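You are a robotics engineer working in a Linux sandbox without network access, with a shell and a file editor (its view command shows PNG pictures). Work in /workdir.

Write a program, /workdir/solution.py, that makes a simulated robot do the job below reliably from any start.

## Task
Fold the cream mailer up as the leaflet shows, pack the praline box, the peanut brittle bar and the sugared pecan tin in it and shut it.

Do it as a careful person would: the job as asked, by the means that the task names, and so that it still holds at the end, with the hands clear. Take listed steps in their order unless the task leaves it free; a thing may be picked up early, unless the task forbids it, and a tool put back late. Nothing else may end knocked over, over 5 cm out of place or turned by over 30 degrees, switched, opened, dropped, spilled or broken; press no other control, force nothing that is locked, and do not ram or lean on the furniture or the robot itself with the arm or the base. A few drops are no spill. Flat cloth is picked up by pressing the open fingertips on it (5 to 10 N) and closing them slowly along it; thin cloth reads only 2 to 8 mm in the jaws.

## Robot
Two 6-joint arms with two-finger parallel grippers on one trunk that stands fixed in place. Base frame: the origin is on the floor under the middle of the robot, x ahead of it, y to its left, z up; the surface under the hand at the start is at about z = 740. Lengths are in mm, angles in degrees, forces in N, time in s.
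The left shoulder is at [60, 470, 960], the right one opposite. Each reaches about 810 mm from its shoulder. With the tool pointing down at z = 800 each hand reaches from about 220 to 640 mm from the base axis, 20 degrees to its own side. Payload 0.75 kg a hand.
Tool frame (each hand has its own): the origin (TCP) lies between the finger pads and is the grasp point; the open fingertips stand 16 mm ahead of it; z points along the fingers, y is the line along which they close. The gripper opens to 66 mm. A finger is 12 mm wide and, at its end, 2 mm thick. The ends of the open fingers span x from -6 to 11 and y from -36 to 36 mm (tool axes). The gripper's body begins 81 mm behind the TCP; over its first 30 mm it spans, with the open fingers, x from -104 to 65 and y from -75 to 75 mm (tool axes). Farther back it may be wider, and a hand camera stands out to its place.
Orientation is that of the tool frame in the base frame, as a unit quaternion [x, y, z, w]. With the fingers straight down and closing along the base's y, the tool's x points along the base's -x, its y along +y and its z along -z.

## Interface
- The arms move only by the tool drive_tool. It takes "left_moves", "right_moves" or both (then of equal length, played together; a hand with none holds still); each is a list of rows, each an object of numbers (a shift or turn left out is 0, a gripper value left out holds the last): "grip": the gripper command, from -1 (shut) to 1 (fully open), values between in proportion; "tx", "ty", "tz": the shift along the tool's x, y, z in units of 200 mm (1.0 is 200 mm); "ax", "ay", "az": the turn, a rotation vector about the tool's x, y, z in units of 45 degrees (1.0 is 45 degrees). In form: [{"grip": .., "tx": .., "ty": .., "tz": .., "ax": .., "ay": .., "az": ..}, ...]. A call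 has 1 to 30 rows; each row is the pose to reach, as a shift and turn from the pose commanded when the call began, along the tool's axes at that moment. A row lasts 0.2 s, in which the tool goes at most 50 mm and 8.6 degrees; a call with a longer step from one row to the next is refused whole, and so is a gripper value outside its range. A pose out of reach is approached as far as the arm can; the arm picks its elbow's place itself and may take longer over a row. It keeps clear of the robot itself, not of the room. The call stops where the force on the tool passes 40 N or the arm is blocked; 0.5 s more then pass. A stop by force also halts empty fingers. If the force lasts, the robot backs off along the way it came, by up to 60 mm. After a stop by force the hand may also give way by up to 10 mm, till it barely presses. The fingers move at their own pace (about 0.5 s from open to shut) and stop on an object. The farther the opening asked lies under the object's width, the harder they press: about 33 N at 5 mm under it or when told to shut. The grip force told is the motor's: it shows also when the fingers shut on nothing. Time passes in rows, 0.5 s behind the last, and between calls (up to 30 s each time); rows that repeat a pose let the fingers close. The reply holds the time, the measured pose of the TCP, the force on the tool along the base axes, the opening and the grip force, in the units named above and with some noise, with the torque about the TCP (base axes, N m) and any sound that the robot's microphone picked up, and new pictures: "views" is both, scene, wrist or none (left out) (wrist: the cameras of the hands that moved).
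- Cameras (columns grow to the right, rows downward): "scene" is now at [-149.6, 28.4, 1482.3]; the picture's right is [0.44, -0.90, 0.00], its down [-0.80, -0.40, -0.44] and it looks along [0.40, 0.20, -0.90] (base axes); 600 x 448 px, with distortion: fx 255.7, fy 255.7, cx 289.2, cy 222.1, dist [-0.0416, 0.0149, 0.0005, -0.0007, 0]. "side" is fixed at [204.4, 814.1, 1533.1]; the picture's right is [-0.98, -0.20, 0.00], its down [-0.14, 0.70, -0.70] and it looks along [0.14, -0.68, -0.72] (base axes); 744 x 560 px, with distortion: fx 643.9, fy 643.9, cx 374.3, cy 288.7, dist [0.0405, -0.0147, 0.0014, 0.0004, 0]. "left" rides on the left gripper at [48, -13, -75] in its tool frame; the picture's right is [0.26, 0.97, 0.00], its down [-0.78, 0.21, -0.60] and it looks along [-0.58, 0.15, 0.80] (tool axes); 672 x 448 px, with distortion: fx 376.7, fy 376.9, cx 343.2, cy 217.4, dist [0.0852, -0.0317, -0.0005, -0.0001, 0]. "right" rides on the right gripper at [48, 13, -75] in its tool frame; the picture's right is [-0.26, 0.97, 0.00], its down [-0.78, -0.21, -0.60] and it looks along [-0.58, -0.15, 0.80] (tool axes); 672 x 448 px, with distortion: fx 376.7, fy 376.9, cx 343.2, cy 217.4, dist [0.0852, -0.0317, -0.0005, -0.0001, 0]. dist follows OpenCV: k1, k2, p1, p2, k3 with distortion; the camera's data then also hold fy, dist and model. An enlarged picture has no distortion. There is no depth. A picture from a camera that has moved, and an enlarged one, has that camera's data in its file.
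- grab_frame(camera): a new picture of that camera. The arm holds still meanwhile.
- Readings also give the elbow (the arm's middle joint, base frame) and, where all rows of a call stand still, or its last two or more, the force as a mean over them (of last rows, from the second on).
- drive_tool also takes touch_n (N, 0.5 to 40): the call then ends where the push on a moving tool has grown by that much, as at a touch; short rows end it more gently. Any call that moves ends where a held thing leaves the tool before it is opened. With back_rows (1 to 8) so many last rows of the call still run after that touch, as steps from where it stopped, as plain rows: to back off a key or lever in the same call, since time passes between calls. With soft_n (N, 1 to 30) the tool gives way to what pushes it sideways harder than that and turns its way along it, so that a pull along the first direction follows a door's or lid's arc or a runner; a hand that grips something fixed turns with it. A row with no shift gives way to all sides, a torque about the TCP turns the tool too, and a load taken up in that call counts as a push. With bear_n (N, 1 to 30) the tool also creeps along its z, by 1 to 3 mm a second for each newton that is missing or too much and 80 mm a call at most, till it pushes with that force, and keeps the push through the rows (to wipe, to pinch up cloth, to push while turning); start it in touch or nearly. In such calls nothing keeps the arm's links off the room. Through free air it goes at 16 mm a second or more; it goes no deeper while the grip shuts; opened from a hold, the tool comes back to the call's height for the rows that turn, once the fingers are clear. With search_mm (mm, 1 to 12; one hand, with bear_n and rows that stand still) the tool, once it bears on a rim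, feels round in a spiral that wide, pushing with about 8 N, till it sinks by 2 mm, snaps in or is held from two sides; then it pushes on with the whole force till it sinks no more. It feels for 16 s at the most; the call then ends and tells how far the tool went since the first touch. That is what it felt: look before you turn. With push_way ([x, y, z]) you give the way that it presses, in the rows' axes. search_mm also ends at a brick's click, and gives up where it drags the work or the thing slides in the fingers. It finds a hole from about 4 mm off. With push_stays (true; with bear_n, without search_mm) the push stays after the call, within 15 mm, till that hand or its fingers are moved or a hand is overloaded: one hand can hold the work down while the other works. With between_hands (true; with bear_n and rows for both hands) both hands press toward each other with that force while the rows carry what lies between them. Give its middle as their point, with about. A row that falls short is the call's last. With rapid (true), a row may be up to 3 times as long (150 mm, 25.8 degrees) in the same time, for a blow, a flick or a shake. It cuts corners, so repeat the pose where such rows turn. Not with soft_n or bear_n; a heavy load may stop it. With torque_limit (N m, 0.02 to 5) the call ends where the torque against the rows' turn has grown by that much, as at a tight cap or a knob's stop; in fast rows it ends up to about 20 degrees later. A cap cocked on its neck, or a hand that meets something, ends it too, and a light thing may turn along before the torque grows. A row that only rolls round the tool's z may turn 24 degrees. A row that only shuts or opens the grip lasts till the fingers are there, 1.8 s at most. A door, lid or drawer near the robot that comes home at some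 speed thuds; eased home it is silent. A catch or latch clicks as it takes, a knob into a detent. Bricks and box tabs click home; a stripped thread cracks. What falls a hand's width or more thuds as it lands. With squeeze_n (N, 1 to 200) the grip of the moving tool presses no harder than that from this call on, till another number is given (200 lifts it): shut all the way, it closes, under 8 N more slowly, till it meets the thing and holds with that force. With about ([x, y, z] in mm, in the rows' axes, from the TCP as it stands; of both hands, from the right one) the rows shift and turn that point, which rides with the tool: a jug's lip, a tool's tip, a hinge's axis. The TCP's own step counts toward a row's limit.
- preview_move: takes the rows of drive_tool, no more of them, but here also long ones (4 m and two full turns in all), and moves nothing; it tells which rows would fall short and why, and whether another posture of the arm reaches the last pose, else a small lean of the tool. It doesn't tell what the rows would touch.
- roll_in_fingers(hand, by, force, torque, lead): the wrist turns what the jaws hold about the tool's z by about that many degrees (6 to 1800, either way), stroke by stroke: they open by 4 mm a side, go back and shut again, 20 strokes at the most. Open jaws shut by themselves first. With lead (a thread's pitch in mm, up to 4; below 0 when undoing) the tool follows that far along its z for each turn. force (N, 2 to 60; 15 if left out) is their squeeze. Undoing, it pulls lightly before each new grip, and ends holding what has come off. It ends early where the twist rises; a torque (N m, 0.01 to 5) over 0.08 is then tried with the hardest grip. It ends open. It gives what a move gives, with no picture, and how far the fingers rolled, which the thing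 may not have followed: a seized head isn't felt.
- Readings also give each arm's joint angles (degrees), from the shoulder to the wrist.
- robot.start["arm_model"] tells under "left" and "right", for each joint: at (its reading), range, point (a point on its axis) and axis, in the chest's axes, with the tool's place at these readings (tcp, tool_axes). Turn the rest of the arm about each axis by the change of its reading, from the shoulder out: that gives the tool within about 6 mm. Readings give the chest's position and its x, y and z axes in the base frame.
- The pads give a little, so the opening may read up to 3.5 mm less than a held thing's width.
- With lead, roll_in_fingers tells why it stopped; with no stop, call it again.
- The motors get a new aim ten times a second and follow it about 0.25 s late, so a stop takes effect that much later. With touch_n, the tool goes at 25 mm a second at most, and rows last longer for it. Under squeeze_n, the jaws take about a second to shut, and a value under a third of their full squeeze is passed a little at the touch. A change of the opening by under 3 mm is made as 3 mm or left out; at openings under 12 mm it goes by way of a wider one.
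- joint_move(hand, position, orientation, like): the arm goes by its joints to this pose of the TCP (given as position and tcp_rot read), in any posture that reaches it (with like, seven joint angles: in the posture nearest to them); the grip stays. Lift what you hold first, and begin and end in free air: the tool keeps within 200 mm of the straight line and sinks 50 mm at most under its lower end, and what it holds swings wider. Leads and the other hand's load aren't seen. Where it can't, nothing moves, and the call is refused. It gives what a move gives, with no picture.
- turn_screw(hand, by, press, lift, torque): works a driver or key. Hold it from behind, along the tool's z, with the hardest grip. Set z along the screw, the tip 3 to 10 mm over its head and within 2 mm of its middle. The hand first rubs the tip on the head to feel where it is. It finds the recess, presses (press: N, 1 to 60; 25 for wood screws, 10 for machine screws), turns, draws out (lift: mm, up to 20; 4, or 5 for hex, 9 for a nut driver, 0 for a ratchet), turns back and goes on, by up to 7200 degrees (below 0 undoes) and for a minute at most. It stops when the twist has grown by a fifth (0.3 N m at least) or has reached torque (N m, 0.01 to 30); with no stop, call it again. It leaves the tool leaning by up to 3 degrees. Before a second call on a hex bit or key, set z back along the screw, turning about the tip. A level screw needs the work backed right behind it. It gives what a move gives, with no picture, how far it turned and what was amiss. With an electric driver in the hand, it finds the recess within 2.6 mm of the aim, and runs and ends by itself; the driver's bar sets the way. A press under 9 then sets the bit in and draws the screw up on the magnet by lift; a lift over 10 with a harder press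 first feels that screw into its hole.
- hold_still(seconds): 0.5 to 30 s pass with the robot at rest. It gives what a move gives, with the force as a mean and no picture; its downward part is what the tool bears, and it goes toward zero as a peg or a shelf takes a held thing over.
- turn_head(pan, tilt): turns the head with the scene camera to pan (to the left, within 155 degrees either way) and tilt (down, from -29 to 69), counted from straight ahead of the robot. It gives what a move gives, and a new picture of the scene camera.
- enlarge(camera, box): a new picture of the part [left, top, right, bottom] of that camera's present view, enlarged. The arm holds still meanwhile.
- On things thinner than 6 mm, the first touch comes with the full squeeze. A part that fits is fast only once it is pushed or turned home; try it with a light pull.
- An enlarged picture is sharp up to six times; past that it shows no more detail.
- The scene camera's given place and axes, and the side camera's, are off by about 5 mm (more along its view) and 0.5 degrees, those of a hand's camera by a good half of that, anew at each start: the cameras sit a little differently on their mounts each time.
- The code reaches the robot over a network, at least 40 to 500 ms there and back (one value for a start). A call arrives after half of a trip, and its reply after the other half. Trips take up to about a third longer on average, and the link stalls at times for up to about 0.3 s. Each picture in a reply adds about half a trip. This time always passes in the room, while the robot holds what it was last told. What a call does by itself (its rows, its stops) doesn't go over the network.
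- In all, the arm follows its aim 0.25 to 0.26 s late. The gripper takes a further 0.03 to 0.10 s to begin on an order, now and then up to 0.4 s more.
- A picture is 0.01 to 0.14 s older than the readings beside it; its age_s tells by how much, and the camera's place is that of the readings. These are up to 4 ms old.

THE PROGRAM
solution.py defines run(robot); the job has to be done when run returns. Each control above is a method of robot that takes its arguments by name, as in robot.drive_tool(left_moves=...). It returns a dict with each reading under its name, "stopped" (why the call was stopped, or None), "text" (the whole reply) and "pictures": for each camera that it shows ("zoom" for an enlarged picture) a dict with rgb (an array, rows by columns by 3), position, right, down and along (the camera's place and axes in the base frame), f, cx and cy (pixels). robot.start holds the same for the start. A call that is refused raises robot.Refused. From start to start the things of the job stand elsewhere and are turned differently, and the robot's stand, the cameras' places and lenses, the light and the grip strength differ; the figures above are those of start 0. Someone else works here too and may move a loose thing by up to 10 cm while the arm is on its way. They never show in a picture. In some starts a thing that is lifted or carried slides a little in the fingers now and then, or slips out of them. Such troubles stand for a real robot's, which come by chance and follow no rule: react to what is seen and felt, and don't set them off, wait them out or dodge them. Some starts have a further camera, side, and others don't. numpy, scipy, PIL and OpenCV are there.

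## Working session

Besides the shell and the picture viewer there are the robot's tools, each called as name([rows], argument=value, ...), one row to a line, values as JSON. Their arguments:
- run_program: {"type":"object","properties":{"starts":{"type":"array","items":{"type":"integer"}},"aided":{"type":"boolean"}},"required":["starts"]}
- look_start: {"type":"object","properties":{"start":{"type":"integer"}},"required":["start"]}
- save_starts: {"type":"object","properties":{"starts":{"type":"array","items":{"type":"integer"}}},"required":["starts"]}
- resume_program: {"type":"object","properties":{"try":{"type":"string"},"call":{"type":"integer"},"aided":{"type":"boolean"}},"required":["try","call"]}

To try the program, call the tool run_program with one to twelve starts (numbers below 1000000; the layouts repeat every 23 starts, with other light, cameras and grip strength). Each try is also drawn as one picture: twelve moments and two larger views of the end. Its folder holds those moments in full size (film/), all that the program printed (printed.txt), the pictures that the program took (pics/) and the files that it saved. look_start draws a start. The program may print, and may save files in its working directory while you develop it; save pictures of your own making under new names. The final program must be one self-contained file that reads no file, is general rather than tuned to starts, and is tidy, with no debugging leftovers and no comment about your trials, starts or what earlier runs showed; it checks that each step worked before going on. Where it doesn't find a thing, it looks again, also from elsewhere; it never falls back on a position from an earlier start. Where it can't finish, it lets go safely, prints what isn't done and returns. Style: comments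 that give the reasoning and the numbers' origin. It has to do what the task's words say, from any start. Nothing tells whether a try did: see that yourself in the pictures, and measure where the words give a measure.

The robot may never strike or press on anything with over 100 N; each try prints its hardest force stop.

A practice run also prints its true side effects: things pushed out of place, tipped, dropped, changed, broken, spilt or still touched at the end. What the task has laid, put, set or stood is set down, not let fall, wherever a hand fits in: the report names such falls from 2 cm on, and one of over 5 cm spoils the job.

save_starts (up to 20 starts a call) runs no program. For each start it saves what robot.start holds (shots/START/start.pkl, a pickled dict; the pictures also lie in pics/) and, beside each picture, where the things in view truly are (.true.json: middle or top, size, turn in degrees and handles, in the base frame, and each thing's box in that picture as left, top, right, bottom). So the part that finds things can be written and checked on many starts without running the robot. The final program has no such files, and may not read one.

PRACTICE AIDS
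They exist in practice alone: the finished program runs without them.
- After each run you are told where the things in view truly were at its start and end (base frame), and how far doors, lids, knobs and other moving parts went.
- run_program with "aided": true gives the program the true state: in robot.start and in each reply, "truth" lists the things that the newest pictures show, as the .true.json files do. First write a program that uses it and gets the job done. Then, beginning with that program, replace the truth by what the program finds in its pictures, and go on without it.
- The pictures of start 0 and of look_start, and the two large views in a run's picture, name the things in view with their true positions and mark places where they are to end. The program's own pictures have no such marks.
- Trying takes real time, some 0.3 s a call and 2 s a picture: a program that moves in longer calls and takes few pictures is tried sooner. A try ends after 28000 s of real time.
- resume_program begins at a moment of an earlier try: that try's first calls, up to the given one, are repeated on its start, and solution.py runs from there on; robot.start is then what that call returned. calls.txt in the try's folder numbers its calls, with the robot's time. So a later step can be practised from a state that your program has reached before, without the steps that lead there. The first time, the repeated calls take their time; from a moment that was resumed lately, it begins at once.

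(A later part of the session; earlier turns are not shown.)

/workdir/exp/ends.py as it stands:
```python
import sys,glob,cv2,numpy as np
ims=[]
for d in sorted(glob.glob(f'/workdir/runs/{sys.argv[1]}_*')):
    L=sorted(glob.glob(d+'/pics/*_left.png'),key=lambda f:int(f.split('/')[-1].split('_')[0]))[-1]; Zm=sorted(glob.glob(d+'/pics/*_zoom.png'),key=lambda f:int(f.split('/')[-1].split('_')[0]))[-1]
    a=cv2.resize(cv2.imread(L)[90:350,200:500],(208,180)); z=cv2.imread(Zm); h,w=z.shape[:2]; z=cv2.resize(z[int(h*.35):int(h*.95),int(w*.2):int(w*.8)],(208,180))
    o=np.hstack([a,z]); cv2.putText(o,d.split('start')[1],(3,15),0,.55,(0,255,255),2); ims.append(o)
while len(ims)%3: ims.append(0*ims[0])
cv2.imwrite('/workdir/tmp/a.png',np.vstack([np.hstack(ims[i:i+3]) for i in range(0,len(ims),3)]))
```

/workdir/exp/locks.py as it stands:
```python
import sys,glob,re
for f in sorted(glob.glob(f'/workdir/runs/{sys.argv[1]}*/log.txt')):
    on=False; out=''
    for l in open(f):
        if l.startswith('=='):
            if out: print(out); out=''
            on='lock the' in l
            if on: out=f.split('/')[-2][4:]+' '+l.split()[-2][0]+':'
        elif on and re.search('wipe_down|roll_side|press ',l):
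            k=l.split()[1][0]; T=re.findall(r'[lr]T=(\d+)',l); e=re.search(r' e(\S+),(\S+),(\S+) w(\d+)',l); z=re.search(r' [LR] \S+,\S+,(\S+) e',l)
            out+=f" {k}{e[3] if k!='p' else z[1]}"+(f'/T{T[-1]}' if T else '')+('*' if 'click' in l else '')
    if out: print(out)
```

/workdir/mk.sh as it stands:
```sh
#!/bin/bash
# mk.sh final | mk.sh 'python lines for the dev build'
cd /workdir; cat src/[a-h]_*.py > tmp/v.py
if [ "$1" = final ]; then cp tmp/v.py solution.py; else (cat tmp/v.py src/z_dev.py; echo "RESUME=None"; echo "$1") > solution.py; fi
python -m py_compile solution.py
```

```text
truly, at the start (base frame, mm): cream mailer middle [362.0, -49.0, 741.0], turned -104.0 degrees; praline box middle [536.0, 154.0, 748.0], turned -32.0 degrees; cream mailer inside top [365.0, -50.0, 743.0], turned -104.0 degrees; peanut brittle bar middle [440.0, -444.0, 748.0], turned -101.0 degrees; sugared pecan tin middle [513.0, -302.0, 748.0], turned 0.0 degrees; cream mailer left front ear middle [316.0, 74.0, 741.0], turned to -0.0 degrees (shut 90.0, open 0.0); cream mailer left outer wall middle [391.0, 72.0, 741.0], turned to -0.0 degrees (shut 90.0, open 0.0); cream mailer left wall top middle [399.0, 106.0, 741.0], turned to -0.0 degrees (shut 90.0, open 0.0); cream mailer left inner wall middle [407.0, 139.0, 741.0], turned to -0.0 degrees (shut 90.0, open 0.0); cream mailer front wall middle [289.0, -31.0, 741.0], turned to 0.0 degrees (shut 90.0, open 0.0); cream mailer left back ear middle [459.0, 39.0, 741.0], turned to 0.0 degrees (shut 90.0, open 0.0); cream mailer back wall middle [435.0, -67.0, 741.0], turned to -0.0 degrees (shut 90.0, open 0.0); cream mailer left lid wing middle [531.0, 17.0, 741.0], turned to 0.0 degrees (shut 90.0, open 0.0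); cream mailer right inner wall middle [316.0, -237.0, 741.0], turned to -0.0 degrees (shut 90.0, open 0.0); cream mailer right front ear middle [264.0, -137.0, 741.0], turned to -0.0 degrees (shut 90.0, open 0.0); cream mailer lid middle [507.0, -84.0, 741.0], turned to -0.0 degrees (shut 90.0, open 0.0)
truly, at the end (base frame, mm): cream mailer middle [374.0, 5.0, 741.0], turned -89.0 degrees; praline box middle [386.0, 6.0, 751.0], turned -89.0 degrees; cream mailer inside top [378.0, 6.0, 743.0], turned -89.0 degrees; peanut brittle bar middle [380.0, 8.0, 767.0], turned -89.0 degrees; sugared pecan tin middle [381.0, 9.0, 783.0], turned 72.0 degrees; cream mailer left wall top middle [373.0, 96.0, 805.0], turned to 88.4 degrees (shut 90.0, open 0.0); cream mailer right wall top middle [376.0, -85.0, 805.0], turned to 89.4 degrees (shut 90.0, open 0.0); cream mailer left front ear middle [348.0, 95.0, 772.0], turned to 89.3 degrees (shut 90.0, open 0.0); cream mailer left outer wall middle [373.0, 99.0, 773.0], turned to 89.6 degrees (shut 90.0, open 0.0); cream mailer right front ear middle [351.0, -85.0, 772.0], turned to 89.3 degrees (shut 90.0, open 0.0); cream mailer right outer wall middle [376.0, -88.0, 773.0], turned to 89.6 degrees (shut 90.0, open 0.0)
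truly, parts that move: cream mailer left front ear turns from 90 (shut) to 0 (open) degrees: -0 at the start, -16.1 to 143.5 on the way, 89.3 at the end; cream mailer left outer wall turns from 90 (shut) to 0 (open) degrees: -0 at the start, -0 to 90.4 on the way, 89.6 at the end; cream mailer left wall top turns from 90 (shut) to 0 (open) degrees: -0 at the start, -0 to 93.8 on the way, 88.4 at the end; cream mailer left inner wall turns from 90 (shut) to 0 (open) degrees: -0 at the start, -0 to 105.8 on the way, 90.9 at the end; cream mailer front wall turns from 90 (shut) to 0 (open) degrees: 0 at the start, 0 to 142.3 on the way, 89.3 at the end; cream mailer left back ear turns from 90 (shut) to 0 (open) degrees: 0 at the start, -8 to 137.3 on the way, 89.3 at the end; cream mailer back wall turns from 90 (shut) to 0 (open) degrees: -0 at the start, -0 to 140.1 on the way, 91 at the end; cream mailer left lid wing turns from 90 (shut) to 0 (open) degrees: 0 at the start, -0.8 to 162.5 on the way, 95.9 at the end
The mailer is folded, packed and shut.

start 128: the program ran to its end; ended at 1215 s after 783 calls; force stops 0; side effects: none; picture: runs/078_start128/film.png
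truly, at the start (base frame, mm): cream mailer middle [370.0, 71.0, 741.0], turned -88.0 degrees; praline box middle [413.0, 461.0, 748.0], turned 78.0 degrees; cream mailer inside top [374.0, 71.0, 743.0], turned -88.0 degrees; peanut brittle bar middle [644.0, -88.0, 748.0], turned -5.0 degrees; sugared pecan tin middle [520.0, -260.0, 748.0], turned -15.0 degrees; cream mailer left wall top middle [363.0, 231.0, 741.0], turned to -0.0 degrees (shut 90.0, open 0.0); cream mailer left outer wall middle [365.0, 196.0, 741.0], turned to -0.0 degrees (shut 90.0, open 0.0); cream mailer left inner wall middle [362.0, 265.0, 741.0], turned to -0.0 degrees (shut 90.0, open 0.0); cream mailer left front ear middle [292.0, 177.0, 741.0], turned to -0.0 degrees (shut 90.0, open 0.0); cream mailer left back ear middle [439.0, 183.0, 741.0], turned to 0.0 degrees (shut 90.0, open 0.0); cream mailer right inner wall middle [378.0, -122.0, 741.0], turned to -0.0 degrees (shut 90.0, open 0.0); cream mailer right wall top middle [377.0, -89.0, 741.0], turned to -0.0 degrees (shut 90.0, open 0.0); cream mailer right outer wall middle [375.0, -54.0, 741.0], turned to -0.0 degrees (shut 90.0, open 0.0); cream mailer right front ear middle [301.0, -41.0, 741.0], turned to -0.0 degrees (shut 90.0, open 0.0); cream mailer front wall middle [295.0, 68.0, 741.0], turned to -0.0 degrees (shut 90.0, open 0.0); cream mailer left lid wing middle [514.0, 182.0, 741.0], turned to 0.0 degrees (shut 90.0, open 0.0)
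truly, at the end (base frame, mm): cream mailer middle [363.0, 1.0, 741.0], turned -89.0 degrees; praline box middle [373.0, 2.0, 751.0], turned -89.0 degrees; cream mailer inside top [367.0, 1.0, 743.0], turned -89.0 degrees; peanut brittle bar middle [370.0, 4.0, 767.0], turned 91.0 degrees; sugared pecan tin middle [369.0, 3.0, 783.0], turned 51.0 degrees; cream mailer left wall top middle [362.0, 91.0, 805.0], turned to 88.5 degrees (shut 90.0, open 0.0); cream mailer right wall top middle [365.0, -89.0, 805.0], turned to 89.3 degrees (shut 90.0, open 0.0); cream mailer left front ear middle [336.0, 91.0, 772.0], turned to 89.3 degrees (shut 90.0, open 0.0); cream mailer left outer wall middle [362.0, 95.0, 773.0], turned to 89.6 degrees (shut 90.0, open 0.0); cream mailer right front ear middle [340.0, -90.0, 772.0], turned to 89.3 degrees (shut 90.0, open 0.0); cream mailer right outer wall middle [365.0, -92.0, 773.0], turned to 89.6 degrees (shut 90.0, open 0.0)
truly, parts that move: cream mailer left wall top turns from 90 (shut) to 0 (open) degrees: -0 at the start, -0 to 91 on the way, 88.5 at the end; cream mailer left outer wall turns from 90 (shut) to 0 (open) degrees: -0 at the start, -0 to 90.5 on the way, 89.6 at the end; cream mailer left inner wall turns from 90 (shut) to 0 (open) degrees: -0 at the start, -0 to 103.4 on the way, 90.8 at the end; cream mailer left front ear turns from 90 (shut) to 0 (open) degrees: -0 at the start, -5.9 to 139.1 on the way, 89.3 at the end; cream mailer left back ear turns from 90 (shut) to 0 (open) degrees: 0 at the start, -9 to 138.6 on the way, 89.3 at the end; cream mailer right inner wall turns from 90 (shut) to 0 (open) degrees: -0 at the start, -0 to 110.7 on the way, 90 at the end; cream mailer right wall top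 turns from 90 (shut) to 0 (open) degrees: -0 at the start, -0 to 93.4 on the way, 89.3 at the end; cream mailer right outer wall turns from 90 (shut) to 0 (open) degrees: -0 at the start, -0 to 90.4 on the way, 89.6 at the end
again: lock the right side #373
The mailer is folded, packed and shut.

start 129: the program ran to its end; ended at 1091 s after 682 calls; force stops 0; side effects: none; picture: runs/078_start129/film.png
truly, at the start (base frame, mm): cream mailer middle [335.0, -12.0, 741.0], turned -97.0 degrees; praline box middle [636.0, 209.0, 748.0], turned 131.0 degrees; cream mailer inside top [339.0, -12.0, 743.0], turned -97.0 degrees; peanut brittle bar middle [440.0, -290.0, 748.0], turned -29.0 degrees; sugared pecan tin middle [400.0, -395.0, 748.0], turned 89.0 degrees; cream mailer left front ear middle [276.0, 106.0, 741.0], turned to -0.0 degrees (shut 90.0, open 0.0); cream mailer right inner wall middle [310.0, -204.0, 741.0], turned to -0.0 degrees (shut 90.0, open 0.0); cream mailer right lid wing middle [469.0, -134.0, 741.0], turned to 0.0 degrees (shut 90.0, open 0.0); cream mailer front wall middle [261.0, -2.0, 741.0], turned to 0.0 degrees (shut 90.0, open 0.0); cream mailer left outer wall middle [352.0, 112.0, 741.0], turned to -0.0 degrees (shut 90.0, open 0.0); cream mailer right back ear middle [395.0, -129.0, 741.0], turned to 0.0 degrees (shut 90.0, open 0.0); cream mailer right wall top middle [315.0, -170.0, 741.0], turned to -0.0 degrees (shut 90.0, open 0.0); cream mailer left wall top middle [356.0, 147.0, 741.0], turned to -0.0 degrees (shut 90.0, open 0.0); cream mailer left inner wall middle [360.0, 181.0, 741.0], turned to -0.0 degrees (shut 90.0, open 0.0); cream mailer right outer wall middle [319.0,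 -136.0, 741.0], turned to -0.0 degrees (shut 90.0, open 0.0); cream mailer left back ear middle [423.0, 87.0, 741.0], turned to 0.0 degrees (shut 90.0, open 0.0)
truly, at the end (base frame, mm): cream mailer middle [367.0, 7.0, 741.0], turned -89.0 degrees; praline box middle [378.0, 9.0, 751.0], turned 91.0 degrees; cream mailer inside top [371.0, 7.0, 743.0], turned -89.0 degrees; peanut brittle bar middle [372.0, 11.0, 767.0], turned 91.0 degrees; sugared pecan tin middle [373.0, 11.0, 783.0], turned 169.0 degrees; cream mailer left wall top middle [365.0, 97.0, 805.0], turned to 88.3 degrees (shut 90.0, open 0.0); cream mailer right wall top middle [370.0, -83.0, 805.0], turned to 89.4 degrees (shut 90.0, open 0.0); cream mailer left front ear middle [340.0, 97.0, 772.0], turned to 89.3 degrees (shut 90.0, open 0.0); cream mailer left outer wall middle [365.0, 101.0, 773.0], turned to 89.6 degrees (shut 90.0, open 0.0); cream mailer right front ear middle [344.0, -83.0, 772.0], turned to 89.3 degrees (shut 90.0, open 0.0); cream mailer left inner wall middle [365.0, 94.0, 774.0], turned to 91.1 degrees (shut 90.0, open 0.0)
truly, parts that move: cream mailer left front ear turns from 90 (shut) to 0 (open) degrees: -0 at the start, -14.2 to 144.6 on the way, 89.3 at the end; cream mailer right inner wall turns from 90 (shut) to 0 (open) degrees: -0 at the start, -0 to 109.6 on the way, 89.9 at the end; cream mailer right lid wing turns from 90 (shut) to 0 (open) degrees: 0 at the start, -1.3 to 163.1 on the way, 94 at the end; cream mailer front wall turns from 90 (shut) to 0 (open) degrees: 0 at the start, 0 to 141.7 on the way, 89.3 at the end; cream mailer left outer wall turns from 90 (shut) to 0 (open) degrees: -0 at the start, -0 to 90.5 on the way, 89.6 at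 the end; cream mailer right back ear turns from 90 (shut) to 0 (open) degrees: 0 at the start, -1.1 to 137.1 on the way, 89.3 at the end; cream mailer right wall top turns from 90 (shut) to 0 (open) degrees: -0 at the start, -0 to 91.7 on the way, 89.4 at the end; cream mailer left wall top turns from 90 (shut) to 0 (open) degrees: -0 at the start, -0 to 92 on the way, 88.3 at the end
The mailer is folded, packed and shut.

start 130: the program ran to its end; ended at 1638 s after 886 calls; force stops 0; side effects: none; picture: runs/078_start130/film.png
truly, at the start (base frame, mm): cream mailer middle [421.0, -22.0, 742.0], turned 31.0 degrees; praline box middle [407.0, 278.0, 748.0], turned 45.0 degrees; cream mailer inside top [418.0, -18.0, 743.0], turned 31.0 degrees; peanut brittle bar middle [431.0, -278.0, 748.0], turned 109.0 degrees; sugared pecan tin middle [423.0, -422.0, 748.0], turned -123.0 degrees; cream mailer back wall middle [381.0, 43.0, 741.0], turned to 0.0 degrees (shut 90.0, open 0.0); cream mailer lid middle [343.0, 106.0, 742.0], turned to 0.0 degrees (shut 90.0, open 0.0); cream mailer left back ear middle [289.0, -15.0, 741.0], turned to 0.0 degrees (shut 90.0, open 0.0); cream mailer left lid wing middle [254.0, 51.0, 742.0], turned to 0.0 degrees (shut 90.0, open 0.0); cream mailer tuck flap middle [306.0, 166.0, 742.0], turned to -0.0 degrees (shut 90.0, open 0.0); cream mailer left outer wall middle [314.0, -86.0, 742.0], turned to 0.0 degrees (shut 90.0, open 0.0); cream mailer right back ear middle [475.0, 98.0, 741.0], turned to -0.0 degrees (shut 90.0, open 0.0); cream mailer right lid wing middle [433.0, 160.0, 742.0], turned to 0.0 degrees (shut 90.0, open 0.0); cream mailer left front ear middle [366.0, -141.0,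 742.0], turned to -0.0 degrees (shut 90.0, open 0.0); cream mailer left wall top middle [284.0, -105.0, 742.0], turned to 0.0 degrees (shut 90.0, open 0.0); cream mailer front wall middle [460.0, -86.0, 742.0], turned to -0.0 degrees (shut 90.0, open 0.0)
truly, at the end (base frame, mm): cream mailer middle [363.0, 4.0, 741.0], turned -87.0 degrees; praline box middle [374.0, 5.0, 751.0], turned 93.0 degrees; cream mailer inside top [367.0, 5.0, 743.0], turned -87.0 degrees; peanut brittle bar middle [369.0, 7.0, 767.0], turned -86.0 degrees; sugared pecan tin middle [369.0, 9.0, 783.0], turned -38.0 degrees; cream mailer left wall top middle [358.0, 95.0, 805.0], turned to 88.4 degrees (shut 90.0, open 0.0); cream mailer left outer wall middle [358.0, 98.0, 773.0], turned to 89.6 degrees (shut 90.0, open 0.0); cream mailer left front ear middle [333.0, 93.0, 772.0], turned to 89.3 degrees (shut 90.0, open 0.0); cream mailer left inner wall middle [358.0, 91.0, 774.0], turned to 91.0 degrees (shut 90.0, open 0.0); cream mailer left back ear middle [382.0, 96.0, 771.0], turned to 89.3 degrees (shut 90.0, open 0.0); cream mailer left lid wing middle [361.0, 85.0, 780.0], turned to 93.7 degrees (shut 90.0, open 0.0); cream mailer right wall top middle [369.0, -86.0, 805.0], turned to 89.4 degrees (shut 90.0, open 0.0)
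truly, parts that move: cream mailer back wall turns from 90 (shut) to 0 (open) degrees: 0 at the start, 0 to 140.6 on the way, 91 at the end; cream mailer lid turns from 90 (shut) to 0 (open) degrees: 0 at the start, -1.6 to 91.5 on the way, 91.5 at the end; cream mailer left back ear turns from 90 (shut) to 0 (open) degrees: 0 at the start, -9.1 to 136.3 on the way, 89.3 at the end; cream mailer left lid wing turns from 90 (shut) to 0 (open) degrees: 0 at the start, -0.2 to 163.4 on the way, 93.7 at the end; cream mailer tuck flap turns from 90 (shut) to 0 (open) degrees: -0 at the start, -0.3 to 111.5 on the way, 88.1 at the end; cream mailer left outer wall turns from 90 (shut) to 0 (open) degrees: 0 at the start, 0 to 90.5 on the way, 89.6 at the end; cream mailer right back ear turns from 90 (shut) to 0 (open) degrees: -0 at the start, -1.1 to 136.5 on the way, 89.3 at the end; cream mailer right lid wing turns from 90 (shut) to 0 (open) degrees: 0 at the start, -0.5 to 161.2 on the way, 95.5 at the end
again: crease the back wall #231
again: lock the left side #576
The mailer is folded, packed and shut.

start 131: the program ran to its end; ended at 1481 s after 802 calls; force stops 0; side effects: none; picture: runs/078_start131/film.png
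truly, at the start (base frame, mm): cream mailer middle [350.0, 92.0, 741.0], turned -168.0 degrees; praline box middle [578.0, 393.0, 748.0], turned 176.0 degrees; cream mailer inside top [351.0, 88.0, 743.0], turned -168.0 degrees; peanut brittle bar middle [430.0, -236.0, 748.0], turned 171.0 degrees; sugared pecan tin middle [266.0, -235.0, 748.0], turned -44.0 degrees; cream mailer front wall middle [334.0, 166.0, 741.0], turned to -0.0 degrees (shut 90.0, open 0.0); cream mailer left front ear middle [441.0, 187.0, 741.0], turned to -0.0 degrees (shut 90.0, open 0.0); cream mailer left outer wall middle [472.0, 118.0, 741.0], turned to -0.0 degrees (shut 90.0, open 0.0); cream mailer left wall top middle [506.0, 125.0, 741.0], turned to -0.0 degrees (shut 90.0, open 0.0); cream mailer right front ear middle [228.0, 142.0, 741.0], turned to -0.0 degrees (shut 90.0, open 0.0); cream mailer back wall middle [365.0, 18.0, 741.0], turned to -0.0 degrees (shut 90.0, open 0.0); cream mailer left back ear middle [472.0, 43.0, 741.0], turned to 0.0 degrees (shut 90.0, open 0.0); cream mailer left inner wall middle [539.0, 132.0, 741.0], turned to -0.0 degrees (shut 90.0, open 0.0); cream mailer right outer wall middle [227.0, 66.0, 741.0], turned to -0.0 degrees (shut 90.0, open 0.0); cream mailer right lid wing middle [278.0, -75.0, 741.0], turned to 0.0 degrees (shut 90.0, open 0.0); cream mailer right back ear middle [259.0, -3.0, 741.0], turned to 0.0 degrees (shut 90.0, open 0.0)
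truly, at the end (base frame, mm): cream mailer middle [377.0, 1.0, 741.0], turned -90.0 degrees; praline box middle [387.0, 1.0, 751.0], turned 90.0 degrees; cream mailer inside top [381.0, 1.0, 743.0], turned -90.0 degrees; peanut brittle bar middle [383.0, 3.0, 767.0], turned -90.0 degrees; sugared pecan tin middle [383.0, 0.0, 783.0], turned -2.0 degrees; cream mailer left wall top middle [377.0, 91.0, 805.0], turned to 87.3 degrees (shut 90.0, open 0.0); cream mailer right wall top middle [376.0, -89.0, 805.0], turned to 89.4 degrees (shut 90.0, open 0.0); cream mailer left front ear middle [352.0, 91.0, 772.0], turned to 89.3 degrees (shut 90.0, open 0.0)
truly, parts that move: cream mailer front wall turns from 90 (shut) to 0 (open) degrees: -0 at the start, -0 to 138 on the way, 89.3 at the end; cream mailer left front ear turns from 90 (shut) to 0 (open) degrees: -0 at the start, -6.5 to 145.3 on the way, 89.3 at the end; cream mailer left outer wall turns from 90 (shut) to 0 (open) degrees: -0 at the start, -0 to 90.5 on the way, 89.6 at the end; cream mailer left wall top turns from 90 (shut) to 0 (open) degrees: -0 at the start, -0 to 90.8 on the way, 87.3 at the end; cream mailer right front ear turns from 90 (shut) to 0 (open) degrees: -0 at the start, -6.5 to 145.4 on the way, 89.3 at the end; cream mailer back wall turns from 90 (shut) to 0 (open) degrees: -0 at the start, -0 to 139.6 on the way, 91 at the end; cream mailer left back ear turns from 90 (shut) to 0 (open) degrees: 0 at the start, -6.9 to 137.2 on the way, 89.3 at the end; cream mailer left inner wall turns from 90 (shut) to 0 (open) degrees: -0 at the start, -0 to 110.6 on the way, 92 at the end
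again: crease the back wall #206
The mailer is folded, packed and shut.

start 132: the program ran to its end; ended at 1104 s after 746 calls; force stops 0; side effects: none; picture: runs/078_start132/film.png
truly, at the start (base frame, mm): cream mailer middle [331.0, -211.0, 741.0], turned -110.0 degrees; praline box middle [546.0, 229.0, 748.0], turned -71.0 degrees; cream mailer inside top [335.0, -213.0, 743.0], turned -110.0 degrees; peanut brittle bar middle [353.0, -421.0, 748.0], turned 97.0 degrees; sugared pecan tin middle [518.0, -454.0, 748.0], turned 78.0 degrees; cream mailer left front ear middle [299.0, -84.0, 741.0], turned to -0.0 degrees (shut 90.0, open 0.0); cream mailer left inner wall middle [398.0, -29.0, 741.0], turned to -0.0 degrees (shut 90.0, open 0.0); cream mailer left wall top middle [386.0, -61.0, 741.0], turned to -0.0 degrees (shut 90.0, open 0.0); cream mailer left outer wall middle [374.0, -94.0, 741.0], turned to -0.0 degrees (shut 90.0, open 0.0); cream mailer right back ear middle [363.0, -339.0, 741.0], turned to 0.0 degrees (shut 90.0, open 0.0); cream mailer right outer wall middle [288.0, -329.0, 741.0], turned to -0.0 degrees (shut 90.0, open 0.0); cream mailer right wall top middle [276.0, -361.0, 741.0], turned to -0.0 degrees (shut 90.0, open 0.0); cream mailer front wall middle [261.0, -185.0, 741.0], turned to 0.0 degrees (shut 90.0, open 0.0); cream mailer right inner wall middle [264.0, -393.0, 741.0], turned to -0.0 degrees (shut 90.0, open 0.0); cream mailer right lid wing middle [434.0, -360.0, 741.0], turned to 0.0 degrees (shut 90.0, open 0.0); cream mailer left back ear middle [438.0, -134.0, 741.0], turned to 0.0 degrees (shut 90.0, open 0.0)
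truly, at the end (base frame, mm): cream mailer middle [370.0, 1.0, 741.0], turned -89.0 degrees; praline box middle [379.0, 5.0, 751.0], turned -89.0 degrees; cream mailer inside top [374.0, 1.0, 743.0], turned -89.0 degrees; peanut brittle bar middle [374.0, 4.0, 767.0], turned -89.0 degrees; sugared pecan tin middle [376.0, 3.0, 783.0], turned 166.0 degrees; cream mailer left wall top middle [369.0, 91.0, 805.0], turned to 87.8 degrees (shut 90.0, open 0.0); cream mailer right wall top middle [372.0, -89.0, 805.0], turned to 89.4 degrees (shut 90.0, open 0.0); cream mailer left front ear middle [344.0, 91.0, 772.0], turned to 89.3 degrees (shut 90.0, open 0.0); cream mailer right front ear middle [346.0, -89.0, 772.0], turned to 89.3 degrees (shut 90.0, open 0.0); cream mailer left outer wall middle [369.0, 95.0, 773.0], turned to 89.6 degrees (shut 90.0, open 0.0); cream mailer right outer wall middle [372.0, -92.0, 773.0], turned to 89.6 degrees (shut 90.0, open 0.0)
truly, parts that move: cream mailer left front ear turns from 90 (shut) to 0 (open) degrees: -0 at the start, -9.3 to 142.6 on the way, 89.3 at the end; cream mailer left inner wall turns from 90 (shut) to 0 (open) degrees: -0 at the start, -0 to 110.3 on the way, 91.6 at the end; cream mailer left wall top turns from 90 (shut) to 0 (open) degrees: -0 at the start, -0.1 to 90.8 on the way, 87.8 at the end; cream mailer left outer wall turns from 90 (shut) to 0 (open) degrees: -0 at the start, -0 to 90.4 on the way, 89.6 at the end; cream mailer right back ear turns from 90 (shut) to 0 (open) degrees: 0 at the start, -1.2 to 137.9 on the way, 89.3 at the end; cream mailer right outer wall turns from 90 (shut) to 0 (open) degrees: -0 at the start, -0 to 90.4 on the way, 89.6 at the end; cream mailer right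 wall top turns from 90 (shut) to 0 (open) degrees: -0 at the start, -0 to 92 on the way, 89.4 at the end; cream mailer front wall turns from 90 (shut) to 0 (open) degrees: 0 at the start, 0 to 139.4 on the way, 89.3 at the end
again: crease the back wall #170
The mailer is folded, packed and shut.

start 133: the program ran to its end; ended at 1109 s after 785 calls; force stops 0; side effects: none; picture: runs/078_start133/film.png
truly, at the start (base frame, mm): cream mailer middle [455.0, -163.0, 741.0], turned 139.0 degrees; praline box middle [414.0, 184.0, 748.0], turned 24.0 degrees; cream mailer inside top [452.0, -166.0, 743.0], turned 139.0 degrees; peanut brittle bar middle [451.0, -441.0, 748.0], turned -73.0 degrees; sugared pecan tin middle [286.0, -382.0, 748.0], turned 117.0 degrees; cream mailer right inner wall middle [308.0, -37.0, 741.0], turned to -0.0 degrees (shut 90.0, open 0.0); cream mailer right wall top middle [334.0, -59.0, 741.0], turned to -0.0 degrees (shut 90.0, open 0.0); cream mailer right outer wall middle [360.0, -81.0, 741.0], turned to -0.0 degrees (shut 90.0, open 0.0); cream mailer right front ear middle [420.0, -36.0, 741.0], turned to -0.0 degrees (shut 90.0, open 0.0); cream mailer right back ear middle [324.0, -148.0, 741.0], turned to 0.0 degrees (shut 90.0, open 0.0); cream mailer right lid wing middle [279.0, -207.0, 741.0], turned to 0.0 degrees (shut 90.0, open 0.0); cream mailer tuck flap middle [312.0, -329.0, 741.0], turned to -0.0 degrees (shut 90.0, open 0.0); cream mailer front wall middle [504.0, -106.0, 741.0], turned to -0.0 degrees (shut 90.0, open 0.0); cream mailer back wall middle [406.0, -220.0, 741.0], turned to -0.0 degrees (shut 90.0, open 0.0); cream mailer lid middle [358.0, -276.0, 741.0],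 turned to -0.0 degrees (shut 90.0, open 0.0); cream mailer left lid wing middle [438.0, -343.0, 741.0], turned to 0.0 degrees (shut 90.0, open 0.0)
truly, at the end (base frame, mm): cream mailer middle [376.0, 5.0, 741.0], turned -90.0 degrees; praline box middle [388.0, 6.0, 751.0], turned -90.0 degrees; cream mailer inside top [380.0, 5.0, 743.0], turned -90.0 degrees; peanut brittle bar middle [381.0, 8.0, 767.0], turned 90.0 degrees; sugared pecan tin middle [380.0, 9.0, 783.0], turned -173.0 degrees; cream mailer left wall top middle [376.0, 95.0, 805.0], turned to 88.4 degrees (shut 90.0, open 0.0); cream mailer right wall top middle [376.0, -86.0, 805.0], turned to 89.4 degrees (shut 90.0, open 0.0); cream mailer left front ear middle [350.0, 95.0, 772.0], turned to 89.3 degrees (shut 90.0, open 0.0); cream mailer left outer wall middle [376.0, 98.0, 773.0], turned to 89.6 degrees (shut 90.0, open 0.0); cream mailer right front ear middle [350.0, -85.0, 772.0], turned to 89.3 degrees (shut 90.0, open 0.0); cream mailer right outer wall middle [376.0, -89.0, 773.0], turned to 89.6 degrees (shut 90.0, open 0.0)
truly, parts that move: cream mailer right inner wall turns from 90 (shut) to 0 (open) degrees: -0 at the start, -0 to 111.2 on the way, 90 at the end; cream mailer right wall top turns from 90 (shut) to 0 (open) degrees: -0 at the start, -0 to 94.1 on the way, 89.4 at the end; cream mailer right outer wall turns from 90 (shut) to 0 (open) degrees: -0 at the start, -0 to 90.4 on the way, 89.6 at the end; cream mailer right front ear turns from 90 (shut) to 0 (open) degrees: -0 at the start, -6 to 139.3 on the way, 89.3 at the end; cream mailer right back ear turns from 90 (shut) to 0 (open) degrees: 0 at the start, -1.2 to 133.3 on the way, 89.3 at the end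; cream mailer right lid wing turns from 90 (shut) to 0 (open) degrees: 0 at the start, -0.4 to 159.4 on the way, 93.8 at the end; cream mailer tuck flap turns from 90 (shut) to 0 (open) degrees: -0 at the start, -0.2 to 114.8 on the way, 88.1 at the end; cream mailer front wall turns from 90 (shut) to 0 (open) degrees: -0 at the start, -0 to 137.8 on the way, 89.3 at the end
The mailer is folded, packed and shut.

start 134: the program ran to its end; ended at 1084 s after 709 calls; force stops 0; side effects: none; picture: runs/078_start134/film.png
truly, at the start (base frame, mm): cream mailer middle [378.0, 30.0, 741.0], turned -102.0 degrees; praline box middle [515.0, 326.0, 748.0], turned -179.0 degrees; cream mailer inside top [382.0, 30.0, 743.0], turned -102.0 degrees; peanut brittle bar middle [486.0, -223.0, 748.0], turned 97.0 degrees; sugared pecan tin middle [458.0, -336.0, 748.0], turned -88.0 degrees; cream mailer right inner wall middle [339.0, -159.0, 741.0], turned to -0.0 degrees (shut 90.0, open 0.0); cream mailer right wall top middle [346.0, -126.0, 741.0], turned to -0.0 degrees (shut 90.0, open 0.0); cream mailer right outer wall middle [353.0, -92.0, 741.0], turned to -0.0 degrees (shut 90.0, open 0.0); cream mailer right front ear middle [284.0, -61.0, 741.0], turned to -0.0 degrees (shut 90.0, open 0.0); cream mailer front wall middle [304.0, 46.0, 741.0], turned to 0.0 degrees (shut 90.0, open 0.0); cream mailer left front ear middle [328.0, 152.0, 741.0], turned to -0.0 degrees (shut 90.0, open 0.0); cream mailer right back ear middle [428.0, -91.0, 741.0], turned to 0.0 degrees (shut 90.0, open 0.0); cream mailer left outer wall middle [403.0, 153.0, 741.0], turned to -0.0 degrees (shut 90.0, open 0.0); cream mailer left wall top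 middle [410.0, 187.0, 741.0], turned to -0.0 degrees (shut 90.0, open 0.0); cream mailer right lid wing middle [502.0, -102.0, 741.0], turned to 0.0 degrees (shut 90.0, open 0.0); cream mailer left inner wall middle [417.0, 220.0, 741.0], turned to -0.0 degrees (shut 90.0, open 0.0)
truly, at the end (base frame, mm): cream mailer middle [377.0, -9.0, 741.0], turned -89.0 degrees; praline box middle [390.0, -8.0, 751.0], turned 91.0 degrees; cream mailer inside top [381.0, -9.0, 743.0], turned -89.0 degrees; peanut brittle bar middle [382.0, -10.0, 767.0], turned 91.0 degrees; sugared pecan tin middle [384.0, -8.0, 783.0], turned -15.0 degrees; cream mailer right wall top middle [379.0, -100.0, 805.0], turned to 89.4 degrees (shut 90.0, open 0.0); cream mailer right front ear middle [353.0, -100.0, 772.0], turned to 89.3 degrees (shut 90.0, open 0.0); cream mailer right outer wall middle [379.0, -103.0, 773.0], turned to 89.6 degrees (shut 90.0, open 0.0); cream mailer left wall top middle [376.0, 81.0, 805.0], turned to 87.9 degrees (shut 90.0, open 0.0); cream mailer right inner wall middle [379.0, -96.0, 774.0], turned to 89.9 degrees (shut 90.0, open 0.0); cream mailer right lid wing middle [381.0, -90.0, 780.0], turned to 94.2 degrees (shut 90.0, open 0.0)
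truly, parts that move: cream mailer right inner wall turns from 90 (shut) to 0 (open) degrees: -0 at the start, -0 to 110 on the way, 89.9 at the end; cream mailer right wall top turns from 90 (shut) to 0 (open) degrees: -0 at the start, -0 to 94.8 on the way, 89.4 at the end; cream mailer right outer wall turns from 90 (shut) to 0 (open) degrees: -0 at the start, -0 to 90.4 on the way, 89.6 at the end; cream mailer right front ear turns from 90 (shut) to 0 (open) degrees: -0 at the start, -8.9 to 145.1 on the way, 89.3 at the end; cream mailer front wall turns from 90 (shut) to 0 (open) degrees: 0 at the start, 0 to 139.2 on the way, 89.3 at the end; cream mailer left front ear turns from 90 (shut) to 0 (open) degrees: -0 at the start, -8.9 to 141.1 on the way, 89.3 at the end; cream mailer right back ear turns from 90 (shut) to 0 (open) degrees: 0 at the start, -1.1 to 136.5 on the way, 89.3 at the end; cream mailer left outer wall turns from 90 (shut) to 0 (open) degrees: -0 at the start, -0 to 90.5 on the way, 89.6 at the end
again: fold the left back ear in #238
The mailer is folded, packed and shut.

start 135: the program ran to its end; ended at 1211 s after 688 calls; force stops 0; side effects: none; picture: runs/078_start135/film.png
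truly, at the start (base frame, mm): cream mailer middle [307.0, 28.0, 741.0], turned -81.0 degrees; praline box middle [495.0, 367.0, 748.0], turned 44.0 degrees; cream mailer inside top [311.0, 28.0, 743.0], turned -81.0 degrees; peanut brittle bar middle [456.0, -190.0, 748.0], turned -2.0 degrees; sugared pecan tin middle [553.0, -302.0, 748.0], turned 68.0 degrees; cream mailer right inner wall middle [338.0, -164.0, 741.0], turned to -0.0 degrees (shut 90.0, open 0.0); cream mailer right wall top middle [333.0, -130.0, 741.0], turned to -0.0 degrees (shut 90.0, open 0.0); cream mailer right outer wall middle [327.0, -96.0, 741.0], turned to -0.0 degrees (shut 90.0, open 0.0); cream mailer right front ear middle [252.0, -92.0, 741.0], turned to -0.0 degrees (shut 90.0, open 0.0); cream mailer right back ear middle [397.0, -68.0, 741.0], turned to 0.0 degrees (shut 90.0, open 0.0); cream mailer left outer wall middle [287.0, 151.0, 741.0], turned to -0.0 degrees (shut 90.0, open 0.0); cream mailer left back ear middle [362.0, 147.0, 741.0], turned to 0.0 degrees (shut 90.0, open 0.0); cream mailer left wall top middle [281.0, 185.0, 741.0], turned to -0.0 degrees (shut 90.0, open 0.0); cream mailer left inner wall middle [276.0, 219.0, 741.0], turned to -0.0 degrees (shut 90.0, open 0.0); cream mailer left front ear middle [217.0, 123.0, 741.0], turned to -0.0 degrees (shut 90.0, open 0.0); cream mailer left lid wing middle [437.0, 155.0, 741.0], turned to 0.0 degrees (shut 90.0, open 0.0)
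truly, at the end (base frame, mm): cream mailer middle [370.0, 6.0, 741.0], turned -89.0 degrees; praline box middle [381.0, 8.0, 751.0], turned -89.0 degrees; cream mailer inside top [374.0, 6.0, 743.0], turned -89.0 degrees; peanut brittle bar middle [374.0, 7.0, 767.0], turned 92.0 degrees; sugared pecan tin middle [376.0, 7.0, 783.0], turned 141.0 degrees; cream mailer left wall top middle [368.0, 96.0, 805.0], turned to 88.4 degrees (shut 90.0, open 0.0); cream mailer right wall top middle [372.0, -84.0, 805.0], turned to 89.4 degrees (shut 90.0, open 0.0); cream mailer left front ear middle [343.0, 95.0, 772.0], turned to 89.3 degrees (shut 90.0, open 0.0); cream mailer left outer wall middle [368.0, 99.0, 773.0], turned to 89.6 degrees (shut 90.0, open 0.0); cream mailer right front ear middle [347.0, -85.0, 772.0], turned to 89.3 degrees (shut 90.0, open 0.0)
truly, parts that move: cream mailer right inner wall turns from 90 (shut) to 0 (open) degrees: -0 at the start, -0 to 108.5 on the way, 89.9 at the end; cream mailer right wall top turns from 90 (shut) to 0 (open) degrees: -0 at the start, -0 to 91.1 on the way, 89.4 at the end; cream mailer right outer wall turns from 90 (shut) to 0 (open) degrees: -0 at the start, -0 to 90.4 on the way, 89.6 at the end; cream mailer right front ear turns from 90 (shut) to 0 (open) degrees: -0 at the start, -6.5 to 142 on the way, 89.3 at the end; cream mailer right back ear turns from 90 (shut) to 0 (open) degrees: 0 at the start, -1.2 to 136.3 on the way, 89.3 at the end; cream mailer left outer wall turns from 90 (shut) to 0 (open) degrees: -0 at the start, -0 to 90.5 on the way, 89.6 at the end; cream mailer left back ear turns from 90 (shut) to 0 (open) degrees: 0 at the start, -9.3 to 137.4 on the way, 89.3 at the end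; cream mailer left wall top turns from 90 (shut) to 0 (open) degrees: -0 at the start, -0 to 91.9 on the way, 88.4 at the end
The mailer is folded, packed and shut.
```

```bash
cd /workdir && python exp/locks.py 078 | grep -E "128|130|131|132|134"; for d in runs/078_*; do echo -n "$(basename $d) "; grep "tuck_in" $d/log.txt | grep -o " [KD]=[0-9]*" | tr -d '\n'; echo " | wings" $(grep -A14 "fold the .* wing" $d/log.txt | grep SEE | grep -o " [lr]W[0-9]\+ " | tr -d '\n'); done; grep -h "PULL\|TROUBLE" runs/078_*/log.txt | cut -c1-160; python exp/ends.py 078
```

```text
start128 r: r6/T75 w2/T69 w-2/T76 w-3/T80 w-3 w-5 w-6/T82 w-1 w-1 p65/T91 p65
start128 r: r1 w-0 w-0 w-2 w-3 w-6 w-1 w-1 p65 p65
start128 l: r6/T80 w1* w-1/T82 w-0 w-0 p65/T91
start130 r: r6/T75 w0/T78 w-2/T81* w-1 w-1 p65
start130 l: r7/T72 w1 w-2/T77 w-2/T80 w-3 w-6 w-1 w-1 p65/T91 p65
start130 l: r1 w-1 w-0 w-1 w-2 w-5 w-8 w-2 w-2 p65 p64
start131 r: r7/T86 w2/T71 w-1/T81* w-0 w-0 p65/T91
start131 l: r5/T79 w-0/T70 w-0/T74 w-1/T79 w-2* w-0 w-0 p65/T91
start132 r: r5/T84 w0/T74 w-1/T79 w-1* w-0 w-0 p64
start132 l: r6/T82 w1/T70 w-2/T77 w-2/T79 w-4* w-1 w-1 p65/T91
start134 r: r7/T85 w0/T70 w-0 w-1/T80* w0 w0 p65/T94
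start134 l: r5/T73 w0/T69 w-0/T73 w-1 w-1/T77 w-2/T81* w0 w-0 p66/T91
078_start124  K=79 D=45 K=112 D=50 D=64 K=107 K=101 D=76 K=94 D=86 K=88 D=92 | wings rW99 lW27 lW97 lW91
078_start125  K=76 D=46 K=109 D=50 D=65 K=101 D=76 K=94 D=85 K=88 D=92 | wings rW98 rW95 lW27 lW96 lW92
078_start126  K=83 D=44 K=117 D=50 D=64 K=107 K=102 D=74 K=96 D=84 D=92 K=88 | wings rW99 rW95 lW29 lW96 lW91
078_start127  K=78 D=44 K=111 D=47 K=115 D=64 K=107 K=102 D=75 K=96 D=84 D=92 K=88 | wings rW97 lW27 lW99 lW92
078_start128  K=80 D=44 K=115 D=46 D=60 K=108 D=62 K=103 D=73 K=95 D=84 D=92 K=88 | wings rW95 rW98 lW28 lW99 lW92
078_start129  K=81 D=43 K=112 D=47 D=63 K=108 K=103 D=73 K=96 D=83 D=92 K=88 | wings rW98 rW95 lW29 lW98 lW91
078_start130  K=78 D=44 K=112 D=49 D=64 K=108 D=62 K=103 D=73 K=97 D=82 D=92 K=88 | wings rW100 rW96 lW28 lW96 lW91
078_start131  K=77 D=44 K=115 D=60 K=108 K=103 D=74 K=97 D=82 D=92 K=88 | wings rW98 rW95 lW98 lW91
078_start132  K=79 D=45 K=113 D=48 D=65 K=107 K=102 D=75 K=94 D=85 K=88 D=92 | wings rW99 lW27 lW98 lW91
078_start133  K=81 D=44 K=115 D=48 D=64 K=108 D=62 K=102 D=74 K=95 D=84 D=92 K=88 | wings rW97 rW93 lW27 lW95 lW90
078_start134  K=78 D=44 K=114 D=48 D=64 K=108 K=102 D=74 K=96 D=84 D=92 K=88 | wings rW99 lW28 lW96 lW91
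078_start135  K=80 D=43 K=114 D=46 D=62 K=108 K=103 D=74 K=95 D=84 D=92 K=88 | wings rW99 rW102 lW28 lW98 lW92
  #47 PULL right peanut brittle bar [650. -87. 740.] -4 true [649.  -87.9 740. ]
  #60 PULL right peanut brittle bar [ 593. -138.  740.] 0 true [ 592.  -138.9  740. ]
  #446 PULL left praline box [640. 202. 740.] 130 true [639.9 203.6 740. ]
```

View /workdir/tmp/a.png

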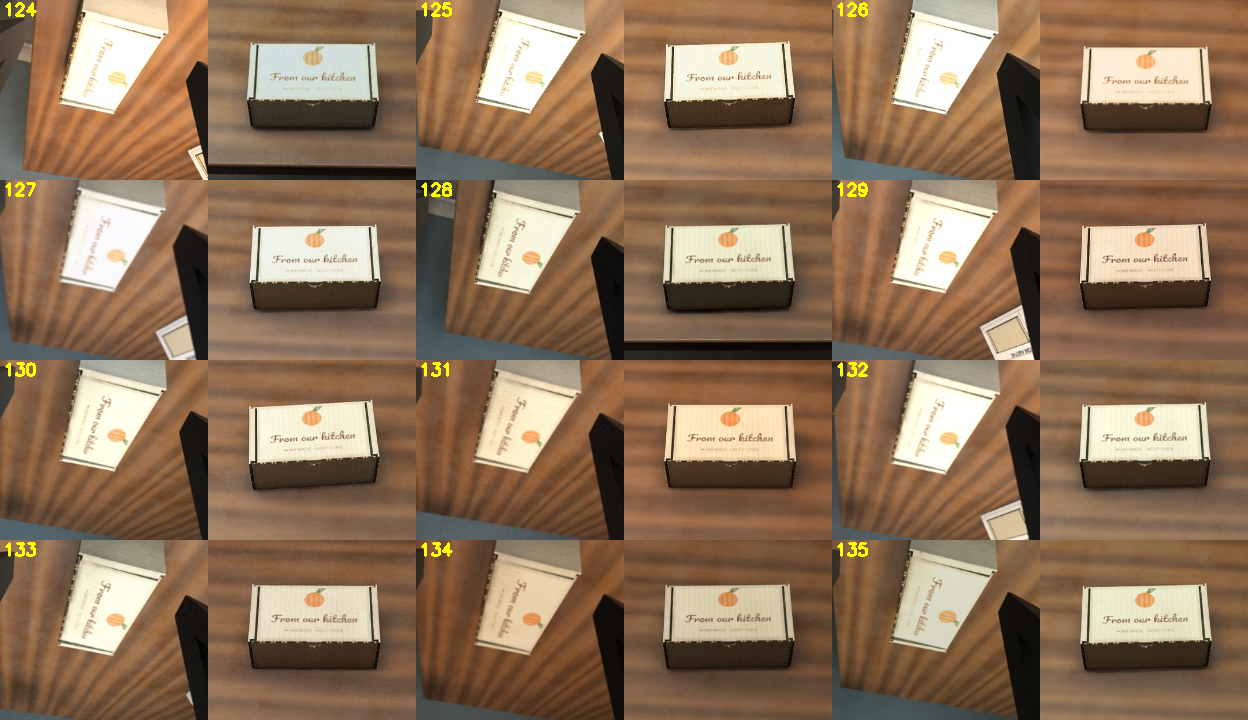

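```bash
cd /workdir && rm -rf old/src_078 && cp -r src old/src_078 && ./mk.sh final && cp solution.py old/solution_078.py && ./mk.sh 'Dev.STOP="crease the back wall"'
```

```text
(no output)
```

run_program(starts=[105], aided=true)

```text
start 105: the program ran to its end; ended at 113 s after 116 calls; force stops 0; side effects: none; picture: runs/079_start105/film.png
truly, at the start (base frame, mm): cream mailer middle [370.0, 71.0, 741.0], turned -88.0 degrees; praline box middle [413.0, 461.0, 748.0], turned 78.0 degrees; cream mailer inside top [374.0, 71.0, 743.0], turned -88.0 degrees; peanut brittle bar middle [644.0, -88.0, 748.0], turned -5.0 degrees; sugared pecan tin middle [520.0, -260.0, 748.0], turned -15.0 degrees; cream mailer right inner wall middle [378.0, -122.0, 741.0], turned to -0.0 degrees (shut 90.0, open 0.0); cream mailer left outer wall middle [365.0, 196.0, 741.0], turned to -0.0 degrees (shut 90.0, open 0.0); cream mailer left wall top middle [363.0, 231.0, 741.0], turned to -0.0 degrees (shut 90.0, open 0.0); cream mailer right wall top middle [377.0, -89.0, 741.0], turned to -0.0 degrees (shut 90.0, open 0.0); cream mailer left inner wall middle [362.0, 265.0, 741.0], turned to -0.0 degrees (shut 90.0, open 0.0); cream mailer right outer wall middle [375.0, -54.0, 741.0], turned to -0.0 degrees (shut 90.0, open 0.0); cream mailer right front ear middle [301.0, -41.0, 741.0], turned to -0.0 degrees (shut 90.0, open 0.0); cream mailer left back ear middle [439.0, 183.0, 741.0], turned to 0.0 degrees (shut 90.0, open 0.0); cream mailer left front ear middle [292.0, 177.0, 741.0], turned to -0.0 degrees (shut 90.0, open 0.0); cream mailer right back ear middle [448.0, -35.0, 741.0], turned to 0.0 degrees (shut 90.0, open 0.0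); cream mailer back wall middle [446.0, 74.0, 741.0], turned to -0.0 degrees (shut 90.0, open 0.0)
truly, at the end (base frame, mm): cream mailer middle [372.0, 8.0, 742.0], turned -90.0 degrees; praline box middle [413.0, 461.0, 748.0], turned 78.0 degrees; cream mailer inside top [376.0, 8.0, 743.0], turned -90.0 degrees; peanut brittle bar middle [394.0, -354.0, 748.0], turned -11.0 degrees; sugared pecan tin middle [520.0, -260.0, 748.0], turned -15.0 degrees; cream mailer left inner wall middle [372.0, 202.0, 742.0], turned to -0.0 degrees (shut 90.0, open 0.0); cream mailer right inner wall middle [372.0, -186.0, 742.0], turned to -0.0 degrees (shut 90.0, open 0.0); cream mailer left wall top middle [372.0, 168.0, 742.0], turned to 0.1 degrees (shut 90.0, open 0.0); cream mailer right wall top middle [372.0, -152.0, 742.0], turned to 0.1 degrees (shut 90.0, open 0.0); cream mailer left outer wall middle [372.0, 133.0, 742.0], turned to -0.0 degrees (shut 90.0, open 0.0); cream mailer left front ear middle [298.0, 117.0, 742.0], turned to 0.0 degrees (shut 90.0, open 0.0); cream mailer right outer wall middle [372.0, -117.0, 742.0], turned to 0.0 degrees (shut 90.0, open 0.0); cream mailer right front ear middle [298.0, -101.0, 742.0], turned to 0.0 degrees (shut 90.0, open 0.0)
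truly, parts that move: cream mailer right inner wall turns from 90 (shut) to 0 (open) degrees: -0 at the start, -0 to -0 on the way, -0 at the end; cream mailer left outer wall turns from 90 (shut) to 0 (open) degrees: -0 at the start, -0 to -0 on the way, -0 at the end; cream mailer left wall top turns from 90 (shut) to 0 (open) degrees: -0 at the start, -0 to 0.1 on the way, 0.1 at the end; cream mailer right wall top turns from 90 (shut) to 0 (open) degrees: -0 at the start, -0 to 0.1 on the way, 0.1 at the end; cream mailer left inner wall turns from 90 (shut) to 0 (open) degrees: -0 at the start, -0 to -0 on the way, -0 at the end; cream mailer right outer wall turns from 90 (shut) to 0 (open) degrees: -0 at the start, -0 to -0 on the way, 0 at the end; cream mailer right front ear turns from 90 (shut) to 0 (open) degrees: -0 at the start, -0 to -0 on the way, 0 at the end; cream mailer left back ear turns from 90 (shut) to 0 (open) degrees: 0 at the start, 0 to 0 on the way, 0 at the end
stopped at crease the back wall
```

```bash
cd /workdir && cut -c1-190 runs/079_start105/log.txt | head -70
```

```text
== #0 t0 find the mailer
  #1 joint  mailer[370 71  1 -88  0] box[413 461  8 78  0] bar[644 -88  8 -5  0] tin[ 520 -260  8 -15  0]
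CAL [ 0.3  0.7 -0.7 -0.8 -1.2  0.2] [-0.5  0.8 -1.1  1.5 -0.6  1.3] [ 0.2  0.  -0.1  0.8  0.8  8.2] (array([ 6.9, -0.1]), np.float64(0.0))
== #43 t42 lay the blank straight
  #47 PULL right peanut brittle bar [652. -88. 740.] 175 true [651.  -87.9 740. ]
  #50 pull R 171,228,26 e-2,-2,-0 w0 |
  #52 feel_down R 170,230,18 e-4,0,3 w0 |
  #54 press R 170,230,18 e0,-0,0 w0 |
  #56 pull R 223,170,19 e-1,-1,1 w0 | bar[ 586 -139  8  1  0]
  #60 PULL right peanut brittle bar [ 596. -139.  740.] 2 true [ 593.1 -138.9  740. ]
  #63 pull R 217,209,27 e-2,-1,1 w0 |
  #65 feel_down R 217,211,19 e-2,1,4 w0 | bar[ 588 -138  8  2  0]
  #67 press R 217,211,19 e0,-0,0 w0 |
  #69 pull R 255,140,19 e1,1,0 w0 | bar[ 520 -179  8  2  0]
  #76 pick R 254,81,55 e-1,-1,1 w66 |
  #80 pick R 256,136,5 e-0,-0,1 w66 |
  #82 grip R 256,139,5 e-0,2,1 w40 |
  #85 grip R 256,139,33 e0,1,-2 w40 | bar[ 520 -180  36  2  0]
  #85 GRIP True (array([ 4.1, -0. ,  3.8]), 'true off', array([ 3.5, -1.2, -0.4]))
  #87 stow R 422,8,35 e-0,-1,0 w40 | bar[ 394 -351  37 -11  0]
  #89 set_down R 425,8,4 e3,-0,1 w40 | bar[ 394 -354  8 -11  0]
  #91 set_down R 425,8,5 e-0,-0,1 w45 |
  #93 stow R 417,-11,103 e0,1,0 w45 |
  #101 drag L -124,-1,14 e1,-1,1 w0 R 124,-2,13 e-1,-2,-0 w0 |
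  #103 feel_down L -124,-1,3 e1,-1,1 w0 R 125,-3,5 e0,-3,3 w0 |
  #105 feel_down L -124,-1,3 e1,-1,5 w0 |
  #107 drag L -56,3,3 e-2,2,0 w0 R 195,-13,4 e-1,-2,-1 w0 | mailer[372 11  1 -90  0]
  #109 drag L -53,3,3 e-2,4,1 w0 R 201,-10,4 e5,-1,-1 w0 | mailer[372  8  1 -90  0]
== #116 t112 crease the back wall
END t112 real 135
```

```bash
cd /workdir && ./mk.sh 'Dev.STOP="crease the back wall"
_place=Job.place
def place(s):
    if not hasattr(s,"pushed"):
        s.pushed=1; s.look_flat(); s.survey(); name="peanut brittle bar"; c,yaw=s.items[name]
        start=c+16*Z-40*X
        for lean in (0,8,12):
            R=pressing("right",start+66*X,0,lean)
            if s.arm["right"].joints(start+66*X,R)[2]>23: break
        s.jump("right",start+70*Z,R); s.move("right",Way(start+10*Z,width=0),Way()); s.press("right",4)
        s.move("right",Way(s.where("right")[0]+69*X-6*Y,push=2*X-4*Z,step=8)); s.lift_off(60,"right")
    _place(s)
Dev.place=place'
```

```text
(no output)
```

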